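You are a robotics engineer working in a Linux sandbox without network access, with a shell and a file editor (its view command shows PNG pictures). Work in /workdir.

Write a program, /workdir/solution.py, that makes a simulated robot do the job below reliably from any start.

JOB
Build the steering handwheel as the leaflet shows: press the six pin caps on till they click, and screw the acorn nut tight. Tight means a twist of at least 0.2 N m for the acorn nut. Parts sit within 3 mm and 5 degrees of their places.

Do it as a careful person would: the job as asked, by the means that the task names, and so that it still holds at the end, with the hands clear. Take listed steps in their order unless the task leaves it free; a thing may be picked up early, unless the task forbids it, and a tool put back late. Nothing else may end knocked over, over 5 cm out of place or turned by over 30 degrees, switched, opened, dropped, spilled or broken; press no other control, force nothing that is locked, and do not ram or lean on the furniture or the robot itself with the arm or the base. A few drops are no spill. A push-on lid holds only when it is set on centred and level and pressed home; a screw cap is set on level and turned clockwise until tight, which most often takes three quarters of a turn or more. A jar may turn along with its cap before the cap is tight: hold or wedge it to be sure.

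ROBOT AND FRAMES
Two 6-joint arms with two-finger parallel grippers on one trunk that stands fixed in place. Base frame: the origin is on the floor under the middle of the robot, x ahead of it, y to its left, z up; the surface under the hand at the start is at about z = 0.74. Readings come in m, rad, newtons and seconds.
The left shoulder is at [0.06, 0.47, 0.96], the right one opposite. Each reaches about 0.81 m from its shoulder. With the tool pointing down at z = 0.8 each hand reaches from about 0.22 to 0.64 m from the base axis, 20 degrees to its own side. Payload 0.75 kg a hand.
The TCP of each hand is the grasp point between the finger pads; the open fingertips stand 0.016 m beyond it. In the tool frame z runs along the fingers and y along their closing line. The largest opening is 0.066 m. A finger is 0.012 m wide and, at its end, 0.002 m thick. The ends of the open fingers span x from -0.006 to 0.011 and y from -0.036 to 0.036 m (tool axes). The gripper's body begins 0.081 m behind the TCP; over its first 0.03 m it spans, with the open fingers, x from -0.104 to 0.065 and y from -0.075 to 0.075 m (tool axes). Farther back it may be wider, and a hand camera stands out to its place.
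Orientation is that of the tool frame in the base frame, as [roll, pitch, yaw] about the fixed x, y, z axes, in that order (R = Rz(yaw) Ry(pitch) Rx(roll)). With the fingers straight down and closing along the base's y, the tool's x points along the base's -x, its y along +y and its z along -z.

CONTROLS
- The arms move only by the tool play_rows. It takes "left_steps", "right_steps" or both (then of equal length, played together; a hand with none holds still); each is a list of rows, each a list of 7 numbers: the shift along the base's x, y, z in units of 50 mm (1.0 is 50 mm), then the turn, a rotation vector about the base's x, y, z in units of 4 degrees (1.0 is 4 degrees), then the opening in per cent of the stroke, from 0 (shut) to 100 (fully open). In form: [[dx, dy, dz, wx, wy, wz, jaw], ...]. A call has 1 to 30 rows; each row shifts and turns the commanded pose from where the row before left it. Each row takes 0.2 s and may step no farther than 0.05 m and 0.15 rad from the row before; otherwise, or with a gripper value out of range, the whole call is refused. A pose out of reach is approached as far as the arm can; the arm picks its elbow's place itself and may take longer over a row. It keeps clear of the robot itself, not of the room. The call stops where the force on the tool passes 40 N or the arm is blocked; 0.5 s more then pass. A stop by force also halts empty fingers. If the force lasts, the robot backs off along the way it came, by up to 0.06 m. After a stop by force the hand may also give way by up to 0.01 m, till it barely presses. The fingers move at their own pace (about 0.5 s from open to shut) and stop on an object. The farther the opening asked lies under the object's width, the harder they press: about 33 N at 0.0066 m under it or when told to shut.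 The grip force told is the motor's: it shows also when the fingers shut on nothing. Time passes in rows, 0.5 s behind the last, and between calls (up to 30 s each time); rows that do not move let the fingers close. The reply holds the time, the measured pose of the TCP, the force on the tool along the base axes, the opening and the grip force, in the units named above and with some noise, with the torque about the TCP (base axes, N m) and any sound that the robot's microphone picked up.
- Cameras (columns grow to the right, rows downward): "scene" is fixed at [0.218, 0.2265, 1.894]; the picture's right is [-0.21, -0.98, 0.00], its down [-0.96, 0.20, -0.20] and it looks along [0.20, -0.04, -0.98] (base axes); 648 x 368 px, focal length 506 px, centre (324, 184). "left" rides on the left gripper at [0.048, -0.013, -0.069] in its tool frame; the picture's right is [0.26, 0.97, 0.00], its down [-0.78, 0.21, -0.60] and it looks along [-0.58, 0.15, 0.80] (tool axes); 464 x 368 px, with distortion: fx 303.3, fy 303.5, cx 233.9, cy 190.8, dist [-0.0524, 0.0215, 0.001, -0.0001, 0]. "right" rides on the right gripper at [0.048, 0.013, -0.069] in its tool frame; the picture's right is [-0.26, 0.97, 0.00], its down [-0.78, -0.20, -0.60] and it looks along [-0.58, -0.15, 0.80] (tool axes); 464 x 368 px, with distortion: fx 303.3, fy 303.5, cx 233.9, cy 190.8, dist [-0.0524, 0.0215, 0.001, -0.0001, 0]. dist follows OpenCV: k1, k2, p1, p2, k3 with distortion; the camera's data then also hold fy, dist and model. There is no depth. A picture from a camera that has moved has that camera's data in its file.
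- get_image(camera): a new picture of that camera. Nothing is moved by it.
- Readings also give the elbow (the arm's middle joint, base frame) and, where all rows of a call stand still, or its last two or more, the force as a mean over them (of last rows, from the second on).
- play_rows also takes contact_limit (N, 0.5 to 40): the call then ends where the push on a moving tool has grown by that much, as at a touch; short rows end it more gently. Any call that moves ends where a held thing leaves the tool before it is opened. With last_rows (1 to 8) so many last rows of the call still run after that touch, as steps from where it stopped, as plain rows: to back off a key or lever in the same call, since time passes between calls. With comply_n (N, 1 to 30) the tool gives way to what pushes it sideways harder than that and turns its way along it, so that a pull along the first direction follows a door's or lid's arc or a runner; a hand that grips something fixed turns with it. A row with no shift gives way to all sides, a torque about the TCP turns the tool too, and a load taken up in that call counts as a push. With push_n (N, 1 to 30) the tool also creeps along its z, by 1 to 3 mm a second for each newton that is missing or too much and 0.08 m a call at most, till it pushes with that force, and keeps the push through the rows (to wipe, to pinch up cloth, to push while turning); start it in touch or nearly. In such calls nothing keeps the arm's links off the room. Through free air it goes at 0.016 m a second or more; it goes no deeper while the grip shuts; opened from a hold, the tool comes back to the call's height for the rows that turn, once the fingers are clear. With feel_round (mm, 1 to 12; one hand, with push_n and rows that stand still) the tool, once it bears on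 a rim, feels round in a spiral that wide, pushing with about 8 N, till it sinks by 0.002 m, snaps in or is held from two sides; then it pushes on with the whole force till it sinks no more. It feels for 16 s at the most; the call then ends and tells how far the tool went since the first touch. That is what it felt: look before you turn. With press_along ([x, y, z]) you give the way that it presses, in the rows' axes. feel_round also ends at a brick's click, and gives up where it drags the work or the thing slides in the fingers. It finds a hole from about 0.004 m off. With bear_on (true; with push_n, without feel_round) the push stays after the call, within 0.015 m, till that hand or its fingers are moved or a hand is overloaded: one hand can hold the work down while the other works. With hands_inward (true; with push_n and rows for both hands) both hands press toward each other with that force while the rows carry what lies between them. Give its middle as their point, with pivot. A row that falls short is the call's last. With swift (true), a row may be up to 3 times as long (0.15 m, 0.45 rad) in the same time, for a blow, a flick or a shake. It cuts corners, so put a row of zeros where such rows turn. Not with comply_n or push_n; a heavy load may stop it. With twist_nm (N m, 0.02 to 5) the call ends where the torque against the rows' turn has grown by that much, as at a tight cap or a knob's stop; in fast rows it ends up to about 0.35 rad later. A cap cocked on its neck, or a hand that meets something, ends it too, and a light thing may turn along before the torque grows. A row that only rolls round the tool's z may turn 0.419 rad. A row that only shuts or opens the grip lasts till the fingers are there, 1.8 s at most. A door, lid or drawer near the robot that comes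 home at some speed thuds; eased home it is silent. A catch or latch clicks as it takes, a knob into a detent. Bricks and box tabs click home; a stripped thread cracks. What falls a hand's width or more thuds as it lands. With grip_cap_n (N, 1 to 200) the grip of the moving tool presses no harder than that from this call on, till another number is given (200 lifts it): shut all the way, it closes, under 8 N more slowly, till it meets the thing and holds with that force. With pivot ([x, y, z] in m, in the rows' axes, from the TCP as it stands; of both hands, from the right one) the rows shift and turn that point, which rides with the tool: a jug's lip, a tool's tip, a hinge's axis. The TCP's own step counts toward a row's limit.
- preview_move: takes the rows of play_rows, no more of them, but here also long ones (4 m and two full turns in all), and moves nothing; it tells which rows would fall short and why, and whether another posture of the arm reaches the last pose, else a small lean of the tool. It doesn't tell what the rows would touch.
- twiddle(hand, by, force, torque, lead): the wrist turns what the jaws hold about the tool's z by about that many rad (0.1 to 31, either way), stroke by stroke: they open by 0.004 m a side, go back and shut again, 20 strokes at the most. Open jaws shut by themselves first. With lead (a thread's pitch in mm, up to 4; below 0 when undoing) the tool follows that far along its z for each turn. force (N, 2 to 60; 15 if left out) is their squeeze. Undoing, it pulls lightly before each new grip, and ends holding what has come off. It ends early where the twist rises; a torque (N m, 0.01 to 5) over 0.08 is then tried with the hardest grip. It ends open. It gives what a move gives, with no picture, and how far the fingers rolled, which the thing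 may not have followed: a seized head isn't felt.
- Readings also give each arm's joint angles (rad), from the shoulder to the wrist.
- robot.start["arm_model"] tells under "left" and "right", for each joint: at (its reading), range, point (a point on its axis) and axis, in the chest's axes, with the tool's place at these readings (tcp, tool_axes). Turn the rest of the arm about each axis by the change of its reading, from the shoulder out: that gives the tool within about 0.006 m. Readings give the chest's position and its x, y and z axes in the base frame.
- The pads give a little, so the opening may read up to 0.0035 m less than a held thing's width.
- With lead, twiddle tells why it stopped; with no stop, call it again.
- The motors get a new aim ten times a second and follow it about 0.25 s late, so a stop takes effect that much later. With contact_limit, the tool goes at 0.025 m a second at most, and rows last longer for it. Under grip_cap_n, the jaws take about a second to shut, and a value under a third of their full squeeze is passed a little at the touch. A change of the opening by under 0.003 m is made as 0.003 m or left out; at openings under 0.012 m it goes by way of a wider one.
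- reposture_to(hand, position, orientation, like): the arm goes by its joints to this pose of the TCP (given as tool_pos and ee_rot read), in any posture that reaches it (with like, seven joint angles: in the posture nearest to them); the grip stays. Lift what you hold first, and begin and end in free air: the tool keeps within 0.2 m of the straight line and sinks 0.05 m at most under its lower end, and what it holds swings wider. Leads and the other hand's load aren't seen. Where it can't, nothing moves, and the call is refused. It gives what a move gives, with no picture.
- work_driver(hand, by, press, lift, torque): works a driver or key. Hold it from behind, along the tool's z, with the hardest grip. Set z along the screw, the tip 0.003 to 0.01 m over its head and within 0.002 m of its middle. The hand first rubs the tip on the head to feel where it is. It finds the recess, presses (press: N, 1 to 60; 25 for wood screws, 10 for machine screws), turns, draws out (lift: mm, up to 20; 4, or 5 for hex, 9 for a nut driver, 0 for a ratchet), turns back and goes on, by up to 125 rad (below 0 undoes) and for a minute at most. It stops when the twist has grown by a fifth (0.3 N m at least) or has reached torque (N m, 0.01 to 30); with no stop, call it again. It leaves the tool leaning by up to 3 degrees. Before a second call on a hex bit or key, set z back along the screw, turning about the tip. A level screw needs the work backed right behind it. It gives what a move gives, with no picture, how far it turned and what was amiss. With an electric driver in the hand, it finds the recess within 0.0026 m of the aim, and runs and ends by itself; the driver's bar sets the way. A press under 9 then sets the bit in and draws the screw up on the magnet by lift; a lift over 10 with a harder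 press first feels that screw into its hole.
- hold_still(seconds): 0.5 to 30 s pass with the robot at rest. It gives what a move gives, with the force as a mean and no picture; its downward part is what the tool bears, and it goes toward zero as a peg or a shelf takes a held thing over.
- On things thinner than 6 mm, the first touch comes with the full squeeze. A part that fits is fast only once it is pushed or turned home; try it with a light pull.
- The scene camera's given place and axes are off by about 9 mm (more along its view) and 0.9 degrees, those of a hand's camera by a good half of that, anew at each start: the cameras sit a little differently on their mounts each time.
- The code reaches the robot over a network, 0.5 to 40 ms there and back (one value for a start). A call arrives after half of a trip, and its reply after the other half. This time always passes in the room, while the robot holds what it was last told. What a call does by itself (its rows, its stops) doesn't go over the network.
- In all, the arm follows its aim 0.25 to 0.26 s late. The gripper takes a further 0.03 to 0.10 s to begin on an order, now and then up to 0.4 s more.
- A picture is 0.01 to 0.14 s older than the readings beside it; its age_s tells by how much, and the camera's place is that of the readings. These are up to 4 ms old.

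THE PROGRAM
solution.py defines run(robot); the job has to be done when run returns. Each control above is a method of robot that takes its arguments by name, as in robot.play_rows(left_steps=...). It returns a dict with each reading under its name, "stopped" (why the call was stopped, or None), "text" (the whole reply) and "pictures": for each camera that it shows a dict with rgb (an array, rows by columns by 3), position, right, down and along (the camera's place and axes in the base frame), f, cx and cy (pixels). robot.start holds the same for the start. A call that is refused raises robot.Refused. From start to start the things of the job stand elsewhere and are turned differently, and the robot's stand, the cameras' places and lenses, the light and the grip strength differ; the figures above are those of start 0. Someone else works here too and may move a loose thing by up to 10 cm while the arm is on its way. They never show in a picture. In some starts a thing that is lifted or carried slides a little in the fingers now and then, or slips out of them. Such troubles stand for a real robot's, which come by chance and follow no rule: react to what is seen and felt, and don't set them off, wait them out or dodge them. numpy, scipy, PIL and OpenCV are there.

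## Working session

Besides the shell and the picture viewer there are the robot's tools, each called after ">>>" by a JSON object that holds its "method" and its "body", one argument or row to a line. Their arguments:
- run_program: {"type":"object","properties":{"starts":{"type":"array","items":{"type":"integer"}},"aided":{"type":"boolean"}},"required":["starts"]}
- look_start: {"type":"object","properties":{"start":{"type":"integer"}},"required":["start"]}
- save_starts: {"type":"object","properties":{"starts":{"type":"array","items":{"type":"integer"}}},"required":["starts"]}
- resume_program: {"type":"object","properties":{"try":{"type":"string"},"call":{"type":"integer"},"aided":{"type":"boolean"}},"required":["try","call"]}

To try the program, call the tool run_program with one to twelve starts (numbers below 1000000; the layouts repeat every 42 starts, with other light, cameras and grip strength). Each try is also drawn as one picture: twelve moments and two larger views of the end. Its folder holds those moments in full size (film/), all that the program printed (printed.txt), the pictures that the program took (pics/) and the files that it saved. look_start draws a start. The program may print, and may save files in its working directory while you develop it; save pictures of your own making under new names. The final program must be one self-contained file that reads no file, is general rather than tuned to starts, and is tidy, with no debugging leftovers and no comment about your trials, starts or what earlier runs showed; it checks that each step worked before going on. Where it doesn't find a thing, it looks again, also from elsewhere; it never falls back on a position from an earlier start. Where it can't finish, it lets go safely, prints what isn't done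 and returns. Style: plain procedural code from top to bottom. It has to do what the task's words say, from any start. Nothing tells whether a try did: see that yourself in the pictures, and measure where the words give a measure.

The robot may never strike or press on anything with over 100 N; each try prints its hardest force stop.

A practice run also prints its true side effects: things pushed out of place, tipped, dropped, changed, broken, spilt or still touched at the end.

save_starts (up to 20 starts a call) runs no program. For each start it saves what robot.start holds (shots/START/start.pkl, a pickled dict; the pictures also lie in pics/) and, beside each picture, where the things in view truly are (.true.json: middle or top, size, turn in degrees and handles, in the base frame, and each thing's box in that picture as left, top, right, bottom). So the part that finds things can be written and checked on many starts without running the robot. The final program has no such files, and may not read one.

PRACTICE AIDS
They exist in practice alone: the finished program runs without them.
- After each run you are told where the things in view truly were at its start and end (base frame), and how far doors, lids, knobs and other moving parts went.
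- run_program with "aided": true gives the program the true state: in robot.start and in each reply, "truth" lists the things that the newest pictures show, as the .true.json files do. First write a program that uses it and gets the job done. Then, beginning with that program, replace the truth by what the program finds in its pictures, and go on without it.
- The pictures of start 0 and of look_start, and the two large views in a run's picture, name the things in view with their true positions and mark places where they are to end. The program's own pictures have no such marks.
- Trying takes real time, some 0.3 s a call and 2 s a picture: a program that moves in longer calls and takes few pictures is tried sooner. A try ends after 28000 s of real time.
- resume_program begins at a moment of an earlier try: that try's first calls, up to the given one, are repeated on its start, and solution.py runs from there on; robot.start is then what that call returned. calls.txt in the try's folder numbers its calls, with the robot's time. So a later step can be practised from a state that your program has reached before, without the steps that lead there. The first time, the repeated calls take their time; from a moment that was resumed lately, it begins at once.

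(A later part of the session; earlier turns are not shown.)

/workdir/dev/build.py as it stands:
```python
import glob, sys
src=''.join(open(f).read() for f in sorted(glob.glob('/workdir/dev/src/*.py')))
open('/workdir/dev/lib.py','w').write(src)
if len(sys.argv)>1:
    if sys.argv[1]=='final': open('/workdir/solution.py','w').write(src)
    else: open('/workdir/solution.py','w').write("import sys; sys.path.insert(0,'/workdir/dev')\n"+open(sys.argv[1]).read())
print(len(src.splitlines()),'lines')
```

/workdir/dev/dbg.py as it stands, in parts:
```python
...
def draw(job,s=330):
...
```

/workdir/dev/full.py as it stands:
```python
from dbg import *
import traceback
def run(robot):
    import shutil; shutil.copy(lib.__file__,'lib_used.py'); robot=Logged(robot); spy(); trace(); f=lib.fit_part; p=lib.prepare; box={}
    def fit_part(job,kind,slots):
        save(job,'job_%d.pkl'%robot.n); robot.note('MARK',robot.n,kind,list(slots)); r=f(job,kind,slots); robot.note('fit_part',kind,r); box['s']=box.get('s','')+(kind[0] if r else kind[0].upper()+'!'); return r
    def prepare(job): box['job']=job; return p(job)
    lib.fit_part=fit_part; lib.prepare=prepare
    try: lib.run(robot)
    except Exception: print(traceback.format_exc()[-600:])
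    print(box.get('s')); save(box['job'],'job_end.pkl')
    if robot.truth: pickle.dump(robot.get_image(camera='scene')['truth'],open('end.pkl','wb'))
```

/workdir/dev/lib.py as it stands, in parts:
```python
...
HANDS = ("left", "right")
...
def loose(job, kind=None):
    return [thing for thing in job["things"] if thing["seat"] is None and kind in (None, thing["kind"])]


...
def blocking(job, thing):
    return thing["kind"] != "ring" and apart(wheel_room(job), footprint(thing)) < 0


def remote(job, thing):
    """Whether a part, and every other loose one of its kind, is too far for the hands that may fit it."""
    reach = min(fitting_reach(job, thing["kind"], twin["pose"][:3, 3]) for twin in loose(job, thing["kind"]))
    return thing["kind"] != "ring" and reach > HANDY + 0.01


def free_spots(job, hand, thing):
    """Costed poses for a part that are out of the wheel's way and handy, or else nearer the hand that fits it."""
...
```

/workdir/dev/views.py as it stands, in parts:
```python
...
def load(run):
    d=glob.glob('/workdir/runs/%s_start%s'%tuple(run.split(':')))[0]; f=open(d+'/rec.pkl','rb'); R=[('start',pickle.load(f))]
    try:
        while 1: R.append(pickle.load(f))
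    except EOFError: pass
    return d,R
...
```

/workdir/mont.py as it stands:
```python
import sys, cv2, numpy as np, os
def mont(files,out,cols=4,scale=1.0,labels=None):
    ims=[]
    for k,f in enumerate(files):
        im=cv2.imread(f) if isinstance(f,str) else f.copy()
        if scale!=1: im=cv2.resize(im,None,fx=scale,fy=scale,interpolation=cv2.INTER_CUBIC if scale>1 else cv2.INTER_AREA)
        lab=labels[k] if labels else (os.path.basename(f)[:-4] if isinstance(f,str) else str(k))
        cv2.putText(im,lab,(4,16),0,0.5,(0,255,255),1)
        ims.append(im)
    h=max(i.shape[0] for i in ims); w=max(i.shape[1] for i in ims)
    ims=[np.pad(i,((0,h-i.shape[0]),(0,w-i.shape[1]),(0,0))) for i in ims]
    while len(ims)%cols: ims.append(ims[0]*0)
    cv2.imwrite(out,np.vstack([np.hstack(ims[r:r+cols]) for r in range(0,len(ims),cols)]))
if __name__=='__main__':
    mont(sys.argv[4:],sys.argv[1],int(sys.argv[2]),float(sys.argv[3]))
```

```bash
cd /workdir; python dev/build.py dev/full.py; python -c "
import sys; sys.path.insert(0,'dev'); import lib; print('ok')"; cat dev/dbg.py; cat dev/show.py; cat dev/score.py; ls -la --time-style=full-iso runs/029_start*/log.txt
```

```text
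1883 lines
ok
"""debug helpers"""
import sys; sys.path[:0]=['/workdir/dev','/workdir']
import lib, pickle, numpy as np, cv2
from lib import *
from mont import mont
np.set_printoptions(suppress=True,linewidth=200,precision=2)
def mm(v): return np.r_[np.array(v[:3])*1e3,np.degrees(v[3:])]
def overlay(view,group,others=(),zoom=True,n=368):
    e=visible_edges(view,group,others); uv=project(view,placed(inverse(view['pose'])@group[0]['pose'],e[:,:3]))
    im=np.clip(view['image'][:,:,::-1],0,255).astype(np.uint8); M=np.eye(3)[:2]; size=im.shape[1::-1]
    if zoom and len(uv):
        lo,hi=uv.min(0),uv.max(0); c=(lo+hi)/2; r=min(max((hi-lo).max()*.6,25),230); s=n/2/r
        M=np.array([[s,0,n/2-s*c[0]],[0,s,n/2-s*c[1]]]); size=(n,n)
    im=cv2.warpAffine(im,M,size,flags=cv2.INTER_CUBIC)
    for u in uv: cv2.circle(im,tuple(np.round(M@np.r_[u,1]).astype(int)),0 if M[0,0]<1.5 else 1,(0,255,0),-1)
    return im
def picture(view):
    im=np.clip(view['image'][:,:,::-1],0,255).astype(np.uint8).copy()
    cv2.drawContours(im,cv2.findContours(view['open'],cv2.RETR_LIST,cv2.CHAIN_APPROX_NONE)[0],-1,(255,0,255),1)
    return im
class Fake:
    def get_image(s,camera): return {'pictures':{camera:s.pic}}
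def truth_pose(t):
    yaw=np.radians(t['yaw']); T=level(*t['centre'][:2],t['foot_top_z'][0],yaw)
    return T@level(0.0077) if t['name']=='wheel spoke' else T
def save(job,name):
    pickle.dump({k:v for k,v in job.items() if k!='robot'},open(name,'wb'))
def restore(robot,name):
    job=pickle.load(open(name,'rb')); job['robot']=robot; take_readings(job,robot.start); return job
def truth(job,cam='scene'):
    return job['robot'].get_image(camera=cam)['truth']
def say(job,h,goal,tag=''):
    r=job['reply']; print(tag,'err',mm(gap(tool_pose(job[h]),goal)),'F',r.get(h+'_mean force',r[h+'_ft_force']),'w',r[h+'_width'],r['stopped'] or '',r.get('sound',''))
KIND={'wheel spoke':'spoke','pin cap':'cap','acorn nut':'nut','hub plate':'plate','face ring':'ring'}
def cheat(job,tr):
    job['frame']={'kind':'frame','pose':job['places'][-1].copy()}
    job['things']=[{'kind':KIND[t['name']],'pose':truth_pose(t),'seat':None,'fallen':False} for t in tr if t['name'] in KIND]
FITS=[]; VIEWS=[]; KEEP=[]
def spy():
    f0=lib.fit_edges; f1=lib.fit
    def fe(view,expected,edges,spread):
        r=f0(view,expected,edges,spread)
        if sys._getframe(1).f_code.co_name!="fit": note(view,expected,edges,r,sys._getframe(1).f_code.co_name)
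        return r
    def ff(view,group,spread,others=()):
        r=f1(view,group,spread,others)
        if sys._getframe(2).f_code.co_name=="spot_parts": return r
        sh=r['pose']@inverse(group[0]['pose'])
        note(view,group[0]['pose'],visible_edges(view,[{**t,'pose':sh@t['pose']} for t in group],others),r,sys._getframe(1).f_code.co_name+' '+group[0]['kind']); return r
    def note(view,expected,e,r,name):
        uv=project(view,placed(inverse(view['pose'])@r['pose'],e[:,:3])); im=np.clip(view['image'][:,:,::-1],0,255).astype(np.uint8).copy()
        ok=refine(view,inverse(view['pose'])@r['pose'],e,np.full(6,1e-7),np.zeros(6),(2,))[2] if len(e) else []
        for u,k in zip(uv,ok): cv2.circle(im,tuple(np.round(u).astype(int)),0,(0,255,0) if k else (255,0,255),-1)
        VIEWS.append((name,view,expected,e,r)) if KEEP else 0
        d=mm(untwist(inverse(expected)@r['pose']))
        cv2.putText(im,'%d %s %s q%.2f n%d'%(len(FITS),name,view['hand'][0],r['share'],r['matched']),(3,348),0,.45,(0,255,255)); cv2.putText(im,' '.join('%.1f'%x for x in d),(3,364),0,.45,(0,255,255))
        import os; os.makedirs('fits',exist_ok=True); cv2.imwrite('fits/%03d.png'%len(FITS),im); FITS.append((name,r['share'],r['matched'],d))
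    lib.fit_edges=fe; lib.fit=ff; lib.SPY=True
import os, time as _time
class Logged:
    """wraps the robot: log.txt with one line a call, replies kept for replay"""
    def __init__(s,robot): s.r=robot; s.start=robot.start; s.Refused=robot.Refused; s.n=0; s.f=open('log.txt','w'); s.rec=open('rec.pkl','wb'); pickle.dump(robot.start,s.rec); s.truth=robot.start.get('truth')
    def note(s,*a): print('    ',*a,file=s.f,flush=True)
    def __getattr__(s,name):
        def call(**k):
            st=[]; f=sys._getframe(1)
            while f and f.f_code.co_filename.endswith('lib.py') or f and f.f_code.co_name in('run',) : st.append(f.f_code.co_name); f=f.f_back
            st='>'.join(x for x in st[::-1] if x not in('run','play','look','<genexpr>','<listcomp>'))
            r=getattr(s.r,name)(**k); s.n+=1; pickle.dump((name,r),s.rec); s.rec.flush(); s.truth=r.get('truth') or s.truth
            h=k.get('hand') or k.get('camera') or ('left' if 'left_steps' in k else 'right'); line='%d %.0fs %s %s %s'%(s.n,r.get('time',0),name[:4],h[0],st)
            if name!='get_image':
                line+=' p%s F%s w%.1f'%(np.round(np.array(r[h+'_tool_pos'])*1e3).astype(int),np.round(r[h+'_ft_force']).astype(int),r[h+'_width']*1e3)
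                extra=[l for l in r['text'].split('\n') if not l.startswith(('left_','right_','time','chest'))]
                if r['stopped']: line+=' STOP '+str(r['stopped'])[:150]
                if r.get('heard'): line+=' HEARD '+str(r['heard'])
                if name!='play_rows' or 'push_n' in k: line+=' | '+' / '.join(extra)[:400]
            print(line,file=s.f,flush=True); return r
        return call
class Replay:
    class Refused(Exception): pass
    def __init__(s,folder):
        s.f=open(folder+'/rec.pkl','rb'); s.start=pickle.load(s.f); s.n=0; s.truth=s.start.get('truth'); s.hook=None
    def note(s,*a): pass
    def __getattr__(s,name):
        def call(**k):
            n,r=pickle.load(s.f); s.n+=1; s.truth=r.get('truth') or s.truth
            assert n==name,(s.n,n,name)
            if s.hook: s.hook(s.n)
            return r
        return call
def draw(job,s=330):
    im=np.full((int(.7*s),int(1.5*s),3),235,np.uint8); P=lambda p:(int((.75-p[1])*s),int((.85-p[0])*s))
    def discs(d,c,t=1):
        for x in d: cv2.circle(im,P(x),int(x[2]*s),c,t)
    if 'edges' in job: n,r,l=job['edges']; cv2.rectangle(im,P((n,r)),P((1,l)),(90,90,90))
    cv2.polylines(im,[np.array([P(p) for p in zip(job['back'],ACROSS)])],False,(200,0,200))
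    for h in HANDS: discs([np.r_[job[h]['shoulder'][:2],HANDY]],(200,200,120))
    if 'stations' in job: discs(wheel_room(job,2)[[0,5,-1]],(0,160,0))
    for t in everything(job): discs(footprint(t),(0,0,255) if 'stations' in job and t.get('seat',0) is None and (blocking(job,t) or remote(job,t)) else (0,0,0),1 if t['kind'] in('frame','ring','nut') else -1)
    return im
def true_of(job,thing):
    tr=[t for t in job['robot'].truth or [] if KIND.get(t['name'],t['name'].split()[-1])==thing['kind']]
    c=placed(thing['pose'],np.array([-.0077*(thing['kind']=='spoke'),0,BOUNDS[thing['kind']][2]/2]))
    if not tr: return 'no truth'
    t=min(tr,key=lambda t:np.linalg.norm(np.array(t['centre'])-c)); per={'spoke':360,'cap':1e-9,'plate':1e-9}.get(thing['kind'],60)
    return 'true-est %s yaw %.0f tilt %s'%(np.round((np.array(t['centre'])-c)*1e3).astype(int),wrapped(t['yaw']-np.degrees(yaw_of(thing['pose'])),per),t['tilt'])
def trace():
    import functools
    def wrap(name,after):
        f=getattr(lib,name)
        def g(job,*a,**k):
            r=f(job,*a,**k)
            try: s=after(job,r,*a,**k)
            except Exception as e: s='trace error %r'%e
            job['robot'].note(name,s); return r
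        setattr(lib,name,g)
    last=lambda:'#%d q%.2f n%d d%s'%(len(FITS)-1,*FITS[-1][1:3],FITS[-1][3].round(1)) if FITS else ''
    wrap('track',lambda job,r,v,t,*a:'%s %s %s %s'%(t['kind'],r,last(),true_of(job,t)))
    wrap('track_wheel',lambda job,r,*a:'%s %s %s'%(r,last(),true_of(job,job['frame'])))
    wrap('track_held',lambda job,r,v,h,*a:'%s %s %s'%(r,last(),true_of(job,job[h]['held'])))
    wrap('confirm',lambda job,r,t:'%s %s fallen %s %s %s'%(t['kind'],r,t['fallen'],[round(f[1],2) for f in FITS[-13:]] if t['kind'] in('cap','nut') else last(),true_of(job,t)))
    wrap('pick',lambda job,r,w:'%s %s %s cost %.1f lean %.0f'%(w['thing']['kind'],w['hand'],r,w['cost'],np.degrees(np.arccos(-w['approach'][2,2].clip(-1,1)))))
    wrap('descend',lambda job,r,h,g,*a:'%s F%.0f'%(mm(gap(tool_pose(job[h]),g))[[0,1,2,5]].round(1),job['reply'][h+'_ft_force'][2]))
    wrap('seat_error',lambda job,r,v,t:'%s %s %s'%(t['kind'],None if r is None else mm(r).round(1),last()))
    for n in ('thread_on','shift_wheel','make_room','search','find_wheel','survey','calibrate_arms','relocate','press_home','tighten','screw_down','close_on','on_seat'): wrap(n,lambda job,r,*a:str(r))
    wrap('best_stroke',lambda job,r,ch:'%s share %.2f of %s'%(r[0],r[2],mm(ch).round()))
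def mark(job,tag):
    n=job['robot'].n; save(job,'job_%s.pkl'%tag); print('mark',tag,n,'t=%.0f'%job['reply']['time'],flush=True); job['robot'].note('MARK',tag,n)

def replay(folder,probe):
    """runs a probe offline on recorded replies, in /tmp/replay"""
    import importlib,shutil; shutil.rmtree('/tmp/replay',ignore_errors=True); os.makedirs('/tmp/replay'); os.chdir('/tmp/replay')
    try: importlib.import_module(probe).run(Replay(folder))
    except (EOFError,AssertionError) as e: print('replay ended',repr(e))

def resume(robot,run,n):
    import glob
    d=glob.glob('/workdir/runs/%s_start%s'%tuple(run.split(':')))[0]; job=pickle.load(open(d+'/job_%s.pkl'%n,'rb')); robot=Logged(robot); robot.n=n; job['robot']=robot; spy(); trace()
    job.setdefault('last seen',None); [job[h].setdefault('unloaded',np.inf) for h in HANDS]
    for t in job['things']: t.setdefault('fallen',False)
    if 'left_tool_pos' in robot.start: take_readings(job,robot.start)
    return job
def brief(job,kinds):
    return [(t['centre'],t['yaw'],t['tilt']) for t in job['robot'].get_image(camera='scene')['truth'] if KIND.get(t['name'],t['name'][6:]) in kinds]
import sys,re,glob
d=glob.glob('/workdir/runs/%s_start%s'%tuple(sys.argv[1].split(':')))[0]; L=open(d+'/log.txt').read().split('\n'); n=0
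rng=[int(x) for x in sys.argv[2:4]]; quiet=len(sys.argv)>4; last=None
for l in L:
    if not l: continue
    note=l.startswith(' ')
    if not note: n=int(l.split()[0])
    s=re.sub(r' +',' ',l).replace('fit_part>','').replace('>move','').replace('[ ','[').replace('true-est','e').replace(' tilt 0','').replace('play ','').replace('-0. ','0 ').replace('0. ','0 ')
    s=re.sub(r'STOP stopped in row \d+ \(\w+ hand\): (.{0,42}).*',r'STOP \1',s)
    if rng:
        if rng[0]<=n<=rng[1] and ' get_ ' not in l and s!=last and (note or not quiet or 'STOP' in l or 'HEARD' in l): print(s[:140])
        last=s
    elif ('STOP' in l and 'twist' not in l) or ('HEARD' in l and 'HEARD snap'!=l[l.index('HEARD'):].strip()) or (note and re.search(r'False|None|error ',l) and 'seat_error' not in l and not re.match(r' +(close_on|relocate|thread_on|pick)',l)) or 'seat_error' in l and 'None' in l or re.match(r' +thread_on False',l):
        print((str(n) if note else '')+s[:125])
-rw-r--r-- 1 agent agent 131777 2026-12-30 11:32:43.790342991 +0000 runs/029_start46/log.txt
-rw-r--r-- 1 agent agent 113545 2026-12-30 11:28:34.694332484 +0000 runs/029_start47/log.txt
-rw-r--r-- 1 agent agent  19459 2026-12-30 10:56:04.426250225 +0000 runs/029_start48/log.txt
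-rw-r--r-- 1 agent agent 128031 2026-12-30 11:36:04.042351437 +0000 runs/029_start49/log.txt
-rw-r--r-- 1 agent agent 110556 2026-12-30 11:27:47.006330473 +0000 runs/029_start50/log.txt
-rw-r--r-- 1 agent agent 121519 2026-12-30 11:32:03.406341288 +0000 runs/029_start51/log.txt
cat: dev/score.py: No such file or directory
```

>>> {"method": "run_program", "body": {
  "starts": [48,52,53,54,55,56,57,58],
  "aided": true
}}

```text
start 48: the program ran to its end; ended at 875 s after 680 calls; force stops 0; side effects: wheel cap0 on the floor; picture: runs/032_start48/film.png
truly, at the start (base frame, m): wheel frame middle [0.556, -0.131, 0.767], turned -88.0 degrees; wheel spoke middle [0.358, -0.466, 0.749], turned 55.0 degrees; wheel spoke middle [0.443, -0.454, 0.749], turned -89.0 degrees; wheel spoke middle [0.488, -0.459, 0.749], turned -91.0 degrees; wheel spoke middle [0.538, -0.447, 0.749], turned -86.0 degrees; wheel spoke middle [0.612, -0.476, 0.749], turned -88.0 degrees; wheel spoke middle [0.661, -0.395, 0.749], turned -94.0 degrees; face ring middle [0.549, 0.243, 0.758], turned -86.0 degrees; hub plate middle [0.358, -0.313, 0.748], turned -93.0 degrees; pin cap middle [0.364, 0.137, 0.748], turned 103.0 degrees; pin cap middle [0.429, 0.045, 0.748], turned 110.0 degrees; pin cap middle [0.382, 0.267, 0.748], turned -43.0 degrees; pin cap middle [0.379, 0.195, 0.748], turned 158.0 degrees; pin cap middle [0.376, 0.073, 0.748], turned 15.0 degrees; pin cap middle [0.592, 0.069, 0.748], turned -76.0 degrees; acorn nut middle [0.375, -0.054, 0.753], turned 142.0 degrees
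truly, at the end (base frame, m): wheel frame middle [0.422, -0.062, 0.767], turned 122.0 degrees; wheel spoke middle [0.469, 0.027, 0.757], turned 62.0 degrees; wheel spoke middle [0.321, -0.066, 0.757], turned -178.0 degrees; wheel spoke middle [0.475, -0.147, 0.757], turned -58.0 degrees; wheel spoke middle [0.368, 0.023, 0.757], turned 122.0 degrees; wheel spoke middle [0.523, -0.059, 0.757], turned 2.0 degrees; wheel spoke middle [0.375, -0.152, 0.757], turned -118.0 degrees; face ring middle [0.422, -0.061, 0.77], turned -178.0 degrees; hub plate middle [0.379, -0.569, 0.748], turned -92.0 degrees; pin cap middle [0.382, 0.267, 0.748], turned -43.0 degrees; pin cap middle [0.379, 0.195, 0.748], turned 158.0 degrees; pin cap middle [0.592, 0.069, 0.748], turned -76.0 degrees; acorn nut middle [0.351, -0.38, 0.753], turned 141.0 degrees; ring rest middle [0.548, 0.242, 0.747], turned -86.0 degrees
The handwheel is not finished: a cap could not be fitted
sS!sssssrC!C!C!C!C!C!C!C!C!C!C!C!

start 52: the program ran to its end; ended at 235 s after 171 calls; force stops 0; side effects: none; picture: runs/032_start52/film.png
truly, at the start (base frame, m): wheel frame middle [0.535, -0.023, 0.767], turned -91.0 degrees; wheel spoke middle [0.367, -0.377, 0.749], turned 59.0 degrees; wheel spoke middle [0.45, -0.35, 0.749], turned -92.0 degrees; wheel spoke middle [0.505, -0.314, 0.749], turned -90.0 degrees; wheel spoke middle [0.553, -0.381, 0.749], turned -89.0 degrees; wheel spoke middle [0.592, -0.353, 0.749], turned -90.0 degrees; wheel spoke middle [0.647, -0.371, 0.749], turned -94.0 degrees; face ring middle [0.539, 0.334, 0.758], turned -92.0 degrees; hub plate middle [0.405, -0.206, 0.748], turned -92.0 degrees; pin cap middle [0.335, 0.239, 0.748], turned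 86.0 degrees; pin cap middle [0.357, 0.47, 0.748], turned 64.0 degrees; pin cap middle [0.536, 0.151, 0.748], turned 138.0 degrees; pin cap middle [0.373, 0.236, 0.748], turned -29.0 degrees; pin cap middle [0.469, 0.178, 0.748], turned 16.0 degrees; pin cap middle [0.37, -0.089, 0.748], turned 78.0 degrees; acorn nut middle [0.376, 0.089, 0.753], turned 85.0 degrees
truly, at the end (base frame, m): wheel frame middle [0.535, -0.023, 0.767], turned -91.0 degrees; wheel spoke middle [0.367, -0.377, 0.749], turned 59.0 degrees; wheel spoke middle [0.45, -0.35, 0.749], turned -92.0 degrees; wheel spoke middle [0.505, -0.314, 0.749], turned -90.0 degrees; wheel spoke middle [0.553, -0.381, 0.749], turned -89.0 degrees; wheel spoke middle [0.592, -0.353, 0.749], turned -90.0 degrees; wheel spoke middle [0.647, -0.371, 0.749], turned -94.0 degrees; face ring middle [0.539, 0.334, 0.758], turned -92.0 degrees; hub plate middle [0.395, -0.477, 0.748], turned -132.0 degrees; pin cap middle [0.335, 0.239, 0.748], turned 86.0 degrees; pin cap middle [0.357, 0.47, 0.748], turned 64.0 degrees; pin cap middle [0.536, 0.151, 0.748], turned 138.0 degrees; pin cap middle [0.373, 0.236, 0.748], turned -29.0 degrees; pin cap middle [0.469, 0.178, 0.748], turned 16.0 degrees; pin cap middle [0.372, -0.277, 0.748], turned 27.0 degrees; acorn nut middle [0.494, -0.453, 0.753], turned 86.0 degrees
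The handwheel is not finished: the frame could not be set in a free place
None

start 53: the program ran to its end; ended at 1432 s after 1112 calls; force stops 0; side effects: none; picture: runs/032_start53/film.png
truly, at the start (base frame, m): wheel frame middle [0.437, -0.102, 0.767], turned -90.0 degrees; wheel spoke middle [0.29, -0.469, 0.749], turned -97.0 degrees; wheel spoke middle [0.35, -0.482, 0.749], turned -86.0 degrees; wheel spoke middle [0.403, -0.474, 0.749], turned -89.0 degrees; wheel spoke middle [0.457, -0.369, 0.749], turned -83.0 degrees; wheel spoke middle [0.513, -0.404, 0.749], turned -89.0 degrees; wheel spoke middle [0.558, -0.449, 0.749], turned -87.0 degrees; face ring middle [0.444, 0.191, 0.758], turned -89.0 degrees; hub plate middle [0.322, -0.297, 0.748], turned -96.0 degrees; pin cap middle [0.255, 0.264, 0.748], turned 170.0 degrees; pin cap middle [0.253, 0.169, 0.748], turned 101.0 degrees; pin cap middle [0.258, 0.124, 0.748], turned -58.0 degrees; pin cap middle [0.238, 0.306, 0.748], turned -100.0 degrees; pin cap middle [0.248, 0.039, 0.748], turned -67.0 degrees; pin cap middle [0.281, -0.015, 0.748], turned 61.0 degrees; acorn nut middle [0.269, -0.073, 0.753], turned -154.0 degrees
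truly, at the end (base frame, m): wheel frame middle [0.34, -0.129, 0.767], turned -60.0 degrees; wheel spoke middle [0.289, -0.217, 0.757], turned -120.0 degrees; wheel spoke middle [0.442, -0.129, 0.757], turned 0.0 degrees; wheel spoke middle [0.29, -0.041, 0.757], turned 120.0 degrees; wheel spoke middle [0.391, -0.217, 0.757], turned -60.0 degrees; wheel spoke middle [0.239, -0.129, 0.757], turned 180.0 degrees; wheel spoke middle [0.391, -0.041, 0.757], turned 60.0 degrees; face ring middle [0.34, -0.129, 0.77], turned -60.0 degrees; hub plate middle [0.34, -0.129, 0.774], turned -95.0 degrees; pin cap middle [0.285, -0.223, 0.782], turned -113.0 degrees; pin cap middle [0.448, -0.129, 0.782], turned -52.0 degrees; pin cap middle [0.394, -0.035, 0.782], turned -148.0 degrees; pin cap middle [0.231, -0.129, 0.782], turned -87.0 degrees; pin cap middle [0.394, -0.223, 0.782], turned 140.0 degrees; pin cap middle [0.286, -0.035, 0.782], turned 36.0 degrees; acorn nut middle [0.34, -0.129, 0.795], turned 174.0 degrees
The handwheel is built.
ssssssrccccccpn

start 54: the program ran to its end; ended at 3243 s after 2228 calls; force stops 2, the hardest at 42 N; side effects: none; picture: runs/032_start54/film.png
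truly, at the start (base frame, m): wheel frame middle [0.475, -0.18, 0.767], turned -90.0 degrees; wheel spoke middle [0.347, -0.549, 0.749], turned -93.0 degrees; wheel spoke middle [0.295, -0.594, 0.749], turned 92.0 degrees; wheel spoke middle [0.413, -0.431, 0.749], turned 105.0 degrees; wheel spoke middle [0.478, -0.527, 0.749], turned -89.0 degrees; wheel spoke middle [0.55, -0.527, 0.749], turned -95.0 degrees; wheel spoke middle [0.601, -0.51, 0.749], turned -88.0 degrees; face ring middle [0.49, 0.155, 0.758], turned -90.0 degrees; hub plate middle [0.309, -0.368, 0.748], turned -90.0 degrees; pin cap middle [0.304, 0.288, 0.748], turned -17.0 degrees; pin cap middle [0.316, 0.229, 0.748], turned -12.0 degrees; pin cap middle [0.285, -0.111, 0.748], turned 81.0 degrees; pin cap middle [0.474, 0.364, 0.748], turned -61.0 degrees; pin cap middle [0.396, 0.347, 0.748], turned -36.0 degrees; pin cap middle [0.367, -0.006, 0.748], turned -136.0 degrees; acorn nut middle [0.643, -0.117, 0.753], turned 9.0 degrees
truly, at the end (base frame, m): wheel frame middle [0.366, -0.167, 0.767], turned -125.0 degrees; wheel spoke middle [0.309, -0.251, 0.757], turned -124.0 degrees; wheel spoke middle [0.424, -0.084, 0.757], turned 55.0 degrees; wheel spoke middle [0.468, -0.176, 0.757], turned -5.0 degrees; wheel spoke middle [0.323, -0.075, 0.757], turned 115.0 degrees; wheel spoke middle [0.265, -0.159, 0.757], turned 175.0 degrees; wheel spoke middle [0.41, -0.26, 0.757], turned -65.0 degrees; face ring middle [0.366, -0.167, 0.77], turned -125.0 degrees; hub plate middle [0.414, -0.646, 0.748], turned -95.0 degrees; pin cap middle [0.428, -0.078, 0.783], turned -106.0 degrees; pin cap middle [0.474, -0.176, 0.783], turned -152.0 degrees; pin cap middle [0.258, -0.159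, 0.782], turned 7.0 degrees; pin cap middle [0.305, -0.257, 0.783], turned 8.0 degrees; pin cap middle [0.413, -0.265, 0.783], turned 94.0 degrees; pin cap middle [0.32, -0.07, 0.783], turned -88.0 degrees; acorn nut middle [0.643, -0.117, 0.753], turned 9.0 degrees
The handwheel is not finished: a plate could not be fitted
S!S!S!S!S!S!sssS!sS!ssrcC!C!C!C!C!P!P!P!P!P!P!P!

start 55: the program ran to its end; ended at 330 s after 235 calls; force stops 0; side effects: none; picture: runs/032_start55/film.png
truly, at the start (base frame, m): wheel frame middle [0.481, -0.017, 0.767], turned -89.0 degrees; wheel spoke middle [0.34, -0.451, 0.749], turned 118.0 degrees; wheel spoke middle [0.519, -0.206, 0.749], turned -161.0 degrees; wheel spoke middle [0.463, -0.38, 0.749], turned -91.0 degrees; wheel spoke middle [0.509, -0.399, 0.749], turned -89.0 degrees; wheel spoke middle [0.558, -0.366, 0.749], turned -91.0 degrees; wheel spoke middle [0.595, -0.397, 0.749], turned -90.0 degrees; face ring middle [0.496, 0.304, 0.758], turned -93.0 degrees; hub plate middle [0.356, -0.228, 0.748], turned -138.0 degrees; pin cap middle [0.313, 0.54, 0.748], turned 28.0 degrees; pin cap middle [0.613, 0.139, 0.748], turned -174.0 degrees; pin cap middle [0.28, -0.054, 0.748], turned 72.0 degrees; pin cap middle [0.304, 0.145, 0.748], turned -142.0 degrees; pin cap middle [0.301, 0.444, 0.748], turned 82.0 degrees; pin cap middle [0.296, 0.094, 0.748], turned -135.0 degrees; acorn nut middle [0.306, 0.307, 0.753], turned -164.0 degrees
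truly, at the end (base frame, m): wheel frame middle [0.481, -0.017, 0.767], turned -89.0 degrees; wheel spoke middle [0.34, -0.451, 0.749], turned 118.0 degrees; wheel spoke middle [0.433, -0.51, 0.749], turned 120.0 degrees; wheel spoke middle [0.463, -0.38, 0.749], turned -91.0 degrees; wheel spoke middle [0.509, -0.399, 0.749], turned -89.0 degrees; wheel spoke middle [0.558, -0.366, 0.749], turned -91.0 degrees; wheel spoke middle [0.595, -0.397, 0.749], turned -90.0 degrees; face ring middle [0.496, 0.304, 0.758], turned -93.0 degrees; hub plate middle [0.38, -0.363, 0.748], turned 175.0 degrees; pin cap middle [0.313, 0.54, 0.748], turned 28.0 degrees; pin cap middle [0.613, 0.139, 0.748], turned -174.0 degrees; pin cap middle [0.301, -0.322, 0.748], turned 1.0 degrees; pin cap middle [0.304, 0.145, 0.748], turned -142.0 degrees; pin cap middle [0.301, 0.444, 0.748], turned 82.0 degrees; pin cap middle [0.296, 0.094, 0.748], turned -135.0 degrees; acorn nut middle [0.297, -0.491, 0.753], turned -163.0 degrees
The handwheel is not finished: the frame could not be set in a free place
None

start 56: the program ran to its end; ended at 592 s after 356 calls; force stops 0; side effects: none; picture: runs/032_start56/film.png
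truly, at the start (base frame, m): wheel frame middle [0.54, -0.119, 0.767], turned -90.0 degrees; wheel spoke middle [0.408, -0.512, 0.749], turned 73.0 degrees; wheel spoke middle [0.534, -0.291, 0.749], turned -12.0 degrees; wheel spoke middle [0.498, -0.465, 0.749], turned -101.0 degrees; wheel spoke middle [0.547, -0.462, 0.749], turned -90.0 degrees; wheel spoke middle [0.59, -0.427, 0.749], turned -86.0 degrees; wheel spoke middle [0.641, -0.449, 0.749], turned -83.0 degrees; face ring middle [0.527, 0.232, 0.758], turned -90.0 degrees; hub plate middle [0.363, -0.339, 0.748], turned -82.0 degrees; pin cap middle [0.318, 0.331, 0.748], turned 160.0 degrees; pin cap middle [0.355, 0.13, 0.748], turned 119.0 degrees; pin cap middle [0.359, 0.301, 0.748], turned -116.0 degrees; pin cap middle [0.331, 0.264, 0.748], turned -44.0 degrees; pin cap middle [0.335, 0.178, 0.748], turned -132.0 degrees; pin cap middle [0.498, 0.048, 0.748], turned 85.0 degrees; acorn nut middle [0.368, -0.153, 0.753], turned 179.0 degrees
truly, at the end (base frame, m): wheel frame middle [0.54, -0.119, 0.767], turned -90.0 degrees; wheel spoke middle [0.408, -0.512, 0.749], turned 73.0 degrees; wheel spoke middle [0.534, -0.291, 0.749], turned -12.0 degrees; wheel spoke middle [0.498, -0.465, 0.749], turned -101.0 degrees; wheel spoke middle [0.547, -0.462, 0.749], turned -90.0 degrees; wheel spoke middle [0.59, -0.427, 0.749], turned -86.0 degrees; wheel spoke middle [0.641, -0.449, 0.749], turned -83.0 degrees; face ring middle [0.527, 0.232, 0.758], turned -90.0 degrees; hub plate middle [0.365, -0.434, 0.748], turned -124.0 degrees; pin cap middle [0.318, 0.331, 0.748], turned 160.0 degrees; pin cap middle [0.355, 0.13, 0.748], turned 119.0 degrees; pin cap middle [0.359, 0.301, 0.748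], turned -116.0 degrees; pin cap middle [0.331, 0.264, 0.748], turned -44.0 degrees; pin cap middle [0.335, 0.178, 0.748], turned -132.0 degrees; pin cap middle [0.498, 0.048, 0.748], turned 85.0 degrees; acorn nut middle [0.368, -0.153, 0.753], turned 179.0 degrees
The handwheel is not finished: the frame could not be set in a free place
None

start 57: the program ran to its end; ended at 719 s after 571 calls; force stops 0; side effects: none; picture: runs/032_start57/film.png
truly, at the start (base frame, m): wheel frame middle [0.493, -0.014, 0.767], turned -87.0 degrees; wheel spoke middle [0.287, -0.376, 0.749], turned 124.0 degrees; wheel spoke middle [0.397, -0.362, 0.749], turned -91.0 degrees; wheel spoke middle [0.434, -0.315, 0.749], turned -93.0 degrees; wheel spoke middle [0.496, -0.473, 0.749], turned 89.0 degrees; wheel spoke middle [0.549, -0.299, 0.749], turned -89.0 degrees; wheel spoke middle [0.599, -0.394, 0.749], turned -87.0 degrees; face ring middle [0.504, 0.269, 0.758], turned -90.0 degrees; hub plate middle [0.329, -0.232, 0.748], turned -178.0 degrees; pin cap middle [0.321, 0.384, 0.748], turned 163.0 degrees; pin cap middle [0.283, 0.19, 0.748], turned -165.0 degrees; pin cap middle [0.363, 0.476, 0.748], turned -19.0 degrees; pin cap middle [0.32, 0.065, 0.748], turned -24.0 degrees; pin cap middle [0.306, 0.465, 0.748], turned -144.0 degrees; pin cap middle [0.405, -0.198, 0.748], turned 88.0 degrees; acorn nut middle [0.345, 0.201, 0.753], turned 81.0 degrees
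truly, at the end (base frame, m): wheel frame middle [0.339, -0.052, 0.767], turned 12.0 degrees; wheel spoke middle [0.406, -0.128, 0.757], turned -48.0 degrees; wheel spoke middle [0.371, 0.044, 0.757], turned 72.0 degrees; wheel spoke middle [0.463, -0.316, 0.749], turned -94.0 degrees; wheel spoke middle [0.496, -0.473, 0.749], turned 89.0 degrees; wheel spoke middle [0.549, -0.299, 0.749], turned -89.0 degrees; wheel spoke middle [0.599, -0.394, 0.749], turned -87.0 degrees; face ring middle [0.504, 0.269, 0.758], turned -90.0 degrees; hub plate middle [0.296, -0.502, 0.748], turned 132.0 degrees; pin cap middle [0.321, 0.384, 0.748], turned 163.0 degrees; pin cap middle [0.283, 0.19, 0.748], turned -165.0 degrees; pin cap middle [0.363, 0.476, 0.748], turned -19.0 degrees; pin cap middle [0.303, 0.229, 0.748], turned 30.0 degrees; pin cap middle [0.306, 0.465, 0.748], turned -144.0 degrees; acorn nut middle [0.297, -0.292, 0.753], turned 84.0 degrees; ring rest middle [0.504, 0.269, 0.747], turned -90.0 degrees
The handwheel is not finished: a spoke could not be fitted
ssS!S!S!S!S!S!S!

start 58: the program ran to its end; ended at 1328 s after 1052 calls; force stops 0; side effects: none; picture: runs/032_start58/film.png
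truly, at the start (base frame, m): wheel frame middle [0.59, -0.126, 0.767], turned 87.0 degrees; wheel spoke middle [0.247, -0.461, 0.749], turned -97.0 degrees; wheel spoke middle [0.307, -0.481, 0.749], turned -88.0 degrees; wheel spoke middle [0.407, -0.416, 0.749], turned -93.0 degrees; wheel spoke middle [0.473, -0.485, 0.749], turned -89.0 degrees; wheel spoke middle [0.31, -0.169, 0.749], turned 123.0 degrees; wheel spoke middle [0.545, -0.389, 0.749], turned 89.0 degrees; face ring middle [0.461, 0.212, 0.758], turned -90.0 degrees; hub plate middle [0.313, -0.31, 0.748], turned -98.0 degrees; pin cap middle [0.326, 0.056, 0.748], turned 153.0 degrees; pin cap middle [0.377, -0.027, 0.748], turned 49.0 degrees; pin cap middle [0.304, 0.268, 0.748], turned -121.0 degrees; pin cap middle [0.286, 0.031, 0.748], turned -123.0 degrees; pin cap middle [0.419, 0.025, 0.748], turned 14.0 degrees; pin cap middle [0.225, 0.107, 0.748], turned 179.0 degrees; acorn nut middle [0.277, 0.138, 0.753], turned 169.0 degrees
truly, at the end (base frame, m): wheel frame middle [0.357, -0.105, 0.767], turned -137.0 degrees; wheel spoke middle [0.431, -0.035, 0.757], turned 43.0 degrees; wheel spoke middle [0.38, -0.203, 0.757], turned -77.0 degrees; wheel spoke middle [0.334, -0.005, 0.757], turned 103.0 degrees; wheel spoke middle [0.454, -0.134, 0.757], turned -17.0 degrees; wheel spoke middle [0.26, -0.075, 0.757], turned 163.0 degrees; wheel spoke middle [0.284, -0.174, 0.757], turned -137.0 degrees; face ring middle [0.357, -0.105, 0.77], turned 43.0 degrees; hub plate middle [0.381, -0.561, 0.748], turned -112.0 degrees; pin cap middle [0.278, -0.179, 0.782], turned -66.0 degrees; pin cap middle [0.461, -0.136, 0.782], turned 95.0 degrees; pin cap middle [0.382, -0.21, 0.782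], turned -6.0 degrees; pin cap middle [0.253, -0.074, 0.782], turned -91.0 degrees; pin cap middle [0.332, 0.001, 0.782], turned 41.0 degrees; pin cap middle [0.225, 0.107, 0.748], turned 179.0 degrees; acorn nut middle [0.388, -0.421, 0.753], turned 169.0 degrees
The handwheel is not finished: a cap could not be fitted
ssssssrcccccC!C!C!C!C!C!C!
```

```bash
cd /workdir; cp dev/lib.py dev/old/lib_032.py; for s in 52 55 56; do echo == $s; python dev/show.py 032:$s | head -30; done
```

```text
== 52
90 confirm ring True fallen False #20 q0.77 n195 d[0.3 1.2 0.8 0 0 -0.2] e [-6 7 0] yaw 1
92 confirm nut True fallen False [np.float64(0.84), np.float64(0.56), np.float64(0.59), np.float64(0.49), np.float64(0.54), np.
160 make_room False
163 make_room False
165 make_room False
167 make_room False
== 55
94 confirm nut True fallen False [np.float64(0.88), np.float64(0.58), np.float64(0.53), np.float64(0.53), np.float64(0.63), np.
101 track plate False #47 q0.14 n16 d[-3.1 -0.9 0 0 0 0 ] e [-27 -46 0] yaw 0
111 confirm plate True fallen False #48 q0.92 n140 d[0.4 2.4 -1.3 -0.1 0 0 ] e [1 -1 0] yaw -0
224 make_room False
227 make_room False
229 make_room False
231 make_room False
== 56
120 confirm ring True fallen False #20 q0.76 n218 d[0.1 -0.5 1.8 -0.1 -0.1 -0.1] e [-1 3 0] yaw -0
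123 confirm spoke False fallen False #22 q0.00 n0 d[0 0 0 0 0 0.] e [-2 -14 0] yaw 179
126 confirm nut False fallen False [np.float64(0.0), np.float64(0.0), np.float64(0.0), np.float64(0.0), np.float64(0.0), np.floa
131 confirm nut False fallen False [np.float64(0.18), np.float64(0.37), np.float64(0.22), np.float64(0.25), np.float64(0.24), np
138 confirm nut False fallen False [np.float64(0.56), np.float64(0.49), np.float64(0.49), np.float64(0.51), np.float64(0.41), np
141 confirm nut False fallen False [np.float64(0.33), np.float64(0.41), np.float64(0.44), np.float64(0.43), np.float64(0.31), np
172 confirm spoke True fallen False #115 q0.79 n144 d[1.3 -0.2 0.4 0 0 -0.7] e [0 -14 0] yaw -179
175 confirm nut False fallen False [np.float64(0.0), np.float64(0.0), np.float64(0.0), np.float64(0.0), np.float64(0.0), np.floa
187 confirm nut False fallen False [np.float64(0.19), np.float64(0.36), np.float64(0.27), np.float64(0.12), np.float64(0.2), np.
211 confirm nut True fallen False [np.float64(0.77), np.float64(0.68), np.float64(0.67), np.float64(0.64), np.float64(0.68), np.
239 confirm plate True fallen False #170 q0.80 n130 d[-0.1 -0.2 -1.1 0.1 -0.1 0 ] e [3 2 0] yaw -0
276 confirm plate True fallen False #173 q0.81 n82 d[0.3 1.2 -0.8 0 0 0 ] e [3 1 0] yaw 0
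309 confirm plate True fallen False #176 q0.95 n131 d[-0.2 0.4 -0.4 0 0 0 ] e [3 1 0] yaw -0
339 make_room False
343 make_room False
347 make_room False
350 make_room False
```

```bash
cd /workdir; python dev/show.py 032:52 93 175 q | cut -c1-150; cat dev/src/52_room.py
```

```text
 track plate True #34 q0.92 n107 d[1.2 -0.6 -0.6 0 0.2 0 ] e [-1 4 0] yaw 0
 track plate True #35 q0.96 n102 d[-0.8 0.1 -0.2 0 -0.1 0 ] e [0 4 0] yaw 0
 descend [-2. -1.8 -1.6 -0.1] F1
 close_on True
 pick plate right True cost 0.1 lean 0
 descend [-0.2 -0.9 0.9 -0.2] F3
 track plate True #36 q0.86 n95 d[0.7 0 0.6 -0.1 -0.1 0 ] e [5 4 0] yaw 0
 relocate True
 relocate False
 track cap True #37 q0.91 n73 d[2. 1.5 0.2 0 0 0 ] e [-2 4 0] yaw -0
 track cap True #38 q0.91 n73 d[-0.1 -0.1 0.7 0 0 0 ] e [-2 4 0] yaw 0
 descend [-0.9 -1. 0.3 0 ] F1
 close_on True
 pick cap right True cost 0.1 lean 0
 descend [0.3 -0.2 0.8 -0.1] F3
 track cap True #39 q0.94 n75 d[1. 0.1 0.6 0 0 0 ] e [1 3 0] yaw -0
 relocate True
 relocate False
 track nut True #40 q0.76 n74 d[-0.2 0.9 -0.3 0 0 -0.6] e [-4 4 0] yaw 0
 track nut True #41 q0.72 n70 d[0 -0.3 -0.1 0 0 -0.1] e [-4 5 0] yaw 0
 descend [0.5 -0.6 0.5 0 ] F0
 close_on True
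 pick nut right True cost 0.7 lean 20
 descend [-0.3 0.1 1.9 -0.2] F7
 track nut True #42 q0.90 n76 d[-0.2 0.3 1.1 0 0 0 ] e [4 7 0] yaw 1
 relocate True
 relocate False
 make_room False
 find_wheel True
 relocate False
 make_room False
 find_wheel True
 relocate False
 make_room False
 find_wheel True
 relocate False
 make_room False
 find_wheel True


# ---------------------------------------------------------------- room for the gripper

# Points of the gripper's body, of its mount, camera and wrist, in the tool frame.
GRIPPER = np.array([(x, y, -81) for x in (-30, 0, 32, 65) for y in range(-75, 76, 25)]
                   + [(x, y, z) for x, z in ((-55, -81), (-80, -81), (-104, -81), (-135, -120), (35, -60), (62, -60),
                                             (-40, -200), (40, -200)) for y in (-30, 0, 30)]) / 1000
# Points of a finger's blade, y counted from its pad.
BLADE = np.array([(3.6 + side * (5.5 + 0.33 * back), thick * (1.5 + 0.43 * back), 15 - back)
                  for back in (0, 5, 10, 17, 25, 35, 45, 55) for side in (-1, -0.5, 0, 0.5, 1) for thick in (0, 1)]) / 1000
MARGIN = np.array([(0, 0, -1), (1, 0, -1), (-1, 0, -1), (0, 1, -1), (0, -1, -1)])
ACROSS = np.arange(-0.9, 0.9, 0.01)


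def intrusion(job, points):
    """How far points reach into the room where the leaflets' stands may be."""
    heights = points[:, 2] - TABLE
    depths = points[:, 0] - np.interp(points[:, 1], ACROSS, job["back"]) - STAND_SLOPE * heights
    return np.max(depths[heights < STAND_HEIGHT], initial=0.0)


def gripper_points(tool, opening):
    return placed(tool, np.vstack(both_fingers(BLADE, opening))), placed(tool, GRIPPER)


def allowed(job, hand, tool):
    """Whether the arm reaches a pose in the open, clear of the robot and the stands."""
    return (min(tool[0, 3], wrist_of(tool)[0]) > NEAREST and reaches(job[hand], tool)
            and intrusion(job, np.vstack(gripper_points(tool, STROKE))) == 0)


def awkwardness(job, hand, tool, opening, things):
    """A cost for a pose near these things: infinite if out of reach, high if it may touch something."""
    arm = job[hand]
    if min(tool[0, 3], wrist_of(tool)[0]) < NEAREST or not reaches(arm, tool):
        return np.inf
    fingers, body = gripper_points(tool, opening)
    things = [thing for thing in things if distance_to(footprint(thing), tool[:2, 3]) < 0.17]
    if body[:, 2].min() < TABLE + 0.012 or within(things, body[:, None] + 0.007 * MARGIN, False).any():
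        return np.inf
    touches = [within(things, fingers[:, None] + margin * MARGIN).any() for margin in (0.001, 0.003, 0.006)]
    return (np.dot(touches, (3.0, 0.5, 0.1)) + 25 * intrusion(job, np.vstack([fingers, body]))
            + 20 * max(0.0, stretch(arm, tool) - 0.56) + 0.03 * abs(joint_angles(arm, tool)[5]))


def distance_from(job, hand, points):
    return np.linalg.norm(np.asarray(points)[..., :2] - job[hand]["shoulder"][:2], axis=-1)


def nearer_hand(job, point):
    return min(HANDS, key=lambda hand: distance_from(job, hand, point))


def viewpoint(target, distance, yaw, lean=0.0, roll=0.0):
    """The tool pose from which the camera shows a point between the open fingertips."""
    axes = pointing(np.zeros(3), yaw, lean)[:3, :3] @ rotation([roll, 0, 0])
    return pose(axes, np.array(target) - axes @ ([0.048, 0, -0.069] + distance * np.array([-0.5, 0, 0.866])))


def look_at(job, hand, spot, distance, side=0):
    """Looks at a spot of the table as steeply as the arm can, from about a side. None if it cannot."""
    arm = job[hand]
    outward = bearing(spot[:2] - arm["shoulder"][:2])
    options = [(lean + 0.2 * abs(turn - side) + 1500 * extra, lean, turn, extra) for lean in range(-10, 36, 10)
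               for turn in range(-135, 136, 45) for extra in (0, 0.04, 0.08, 0.14)]
    for _, lean, turn, extra in sorted(options):
        tool = viewpoint(np.r_[spot[:2], TABLE + 0.01], distance + extra, outward + turn * DEG, lean * DEG)
        if tip_of(tool)[2] > TABLE + 0.075 and allowed(job, hand, tool):
            arm["jaw"] = 0 if arm["held"] else STROKE
            travel(job, hand, tool, 0.085)
            return look(job, hand)
    return None
```

```bash
cd /workdir; cat > dev/t60.py <<'E'
from dbg import *
ims=[]
for a in sys.argv[1:]:
    import glob
    d=glob.glob('/workdir/runs/%s_start%s'%tuple(a.split(':')))[0]; job=pickle.load(open(d+'/job_end.pkl','rb'))
    print(a,'edges',np.round(job['edges'],3),'stations',np.round(job['stations'],3).tolist(),'frame',job['frame']['pose'][:2,3].round(3))
    for t in loose(job):
        if blocking(job,t) or remote(job,t) or t['fallen']: print('  ',t['kind'],t['pose'][:2,3].round(3),'block',blocking(job,t),'remote',remote(job,t),t['fallen'],[len(free_spots(job,h,t)) for h in HANDS])
    ims.append(draw(job,500))
cv2.imwrite('/tmp/m.png',np.vstack(ims))
E
python dev/t60.py 032:52 032:55 032:56
```

```text
032:52 edges [ 0.31 -0.62  0.55] stations [[0.42, -0.04], [0.42, -0.07]] frame [ 0.54 -0.03]
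   cap [0.57 0.02] block True remote False False [96, 96]
   cap [0.57 0.01] block True remote False False [96, 96]
032:55 edges [ 0.26 -0.61  0.55] stations [[0.37, -0.11], [0.37, -0.06]] frame [ 0.48 -0.01]
   cap [ 0.53 -0.01] block True remote False True [96, 96]
032:56 edges [ 0.31 -0.58  0.45] stations [[0.42, -0.19], [0.42, -0.09]] frame [ 0.54 -0.12]
   spoke [ 0.54 -0.29] block True remote False False [8, 0]
   nut [0.73 0.09] block False remote True False [96, 24]
```

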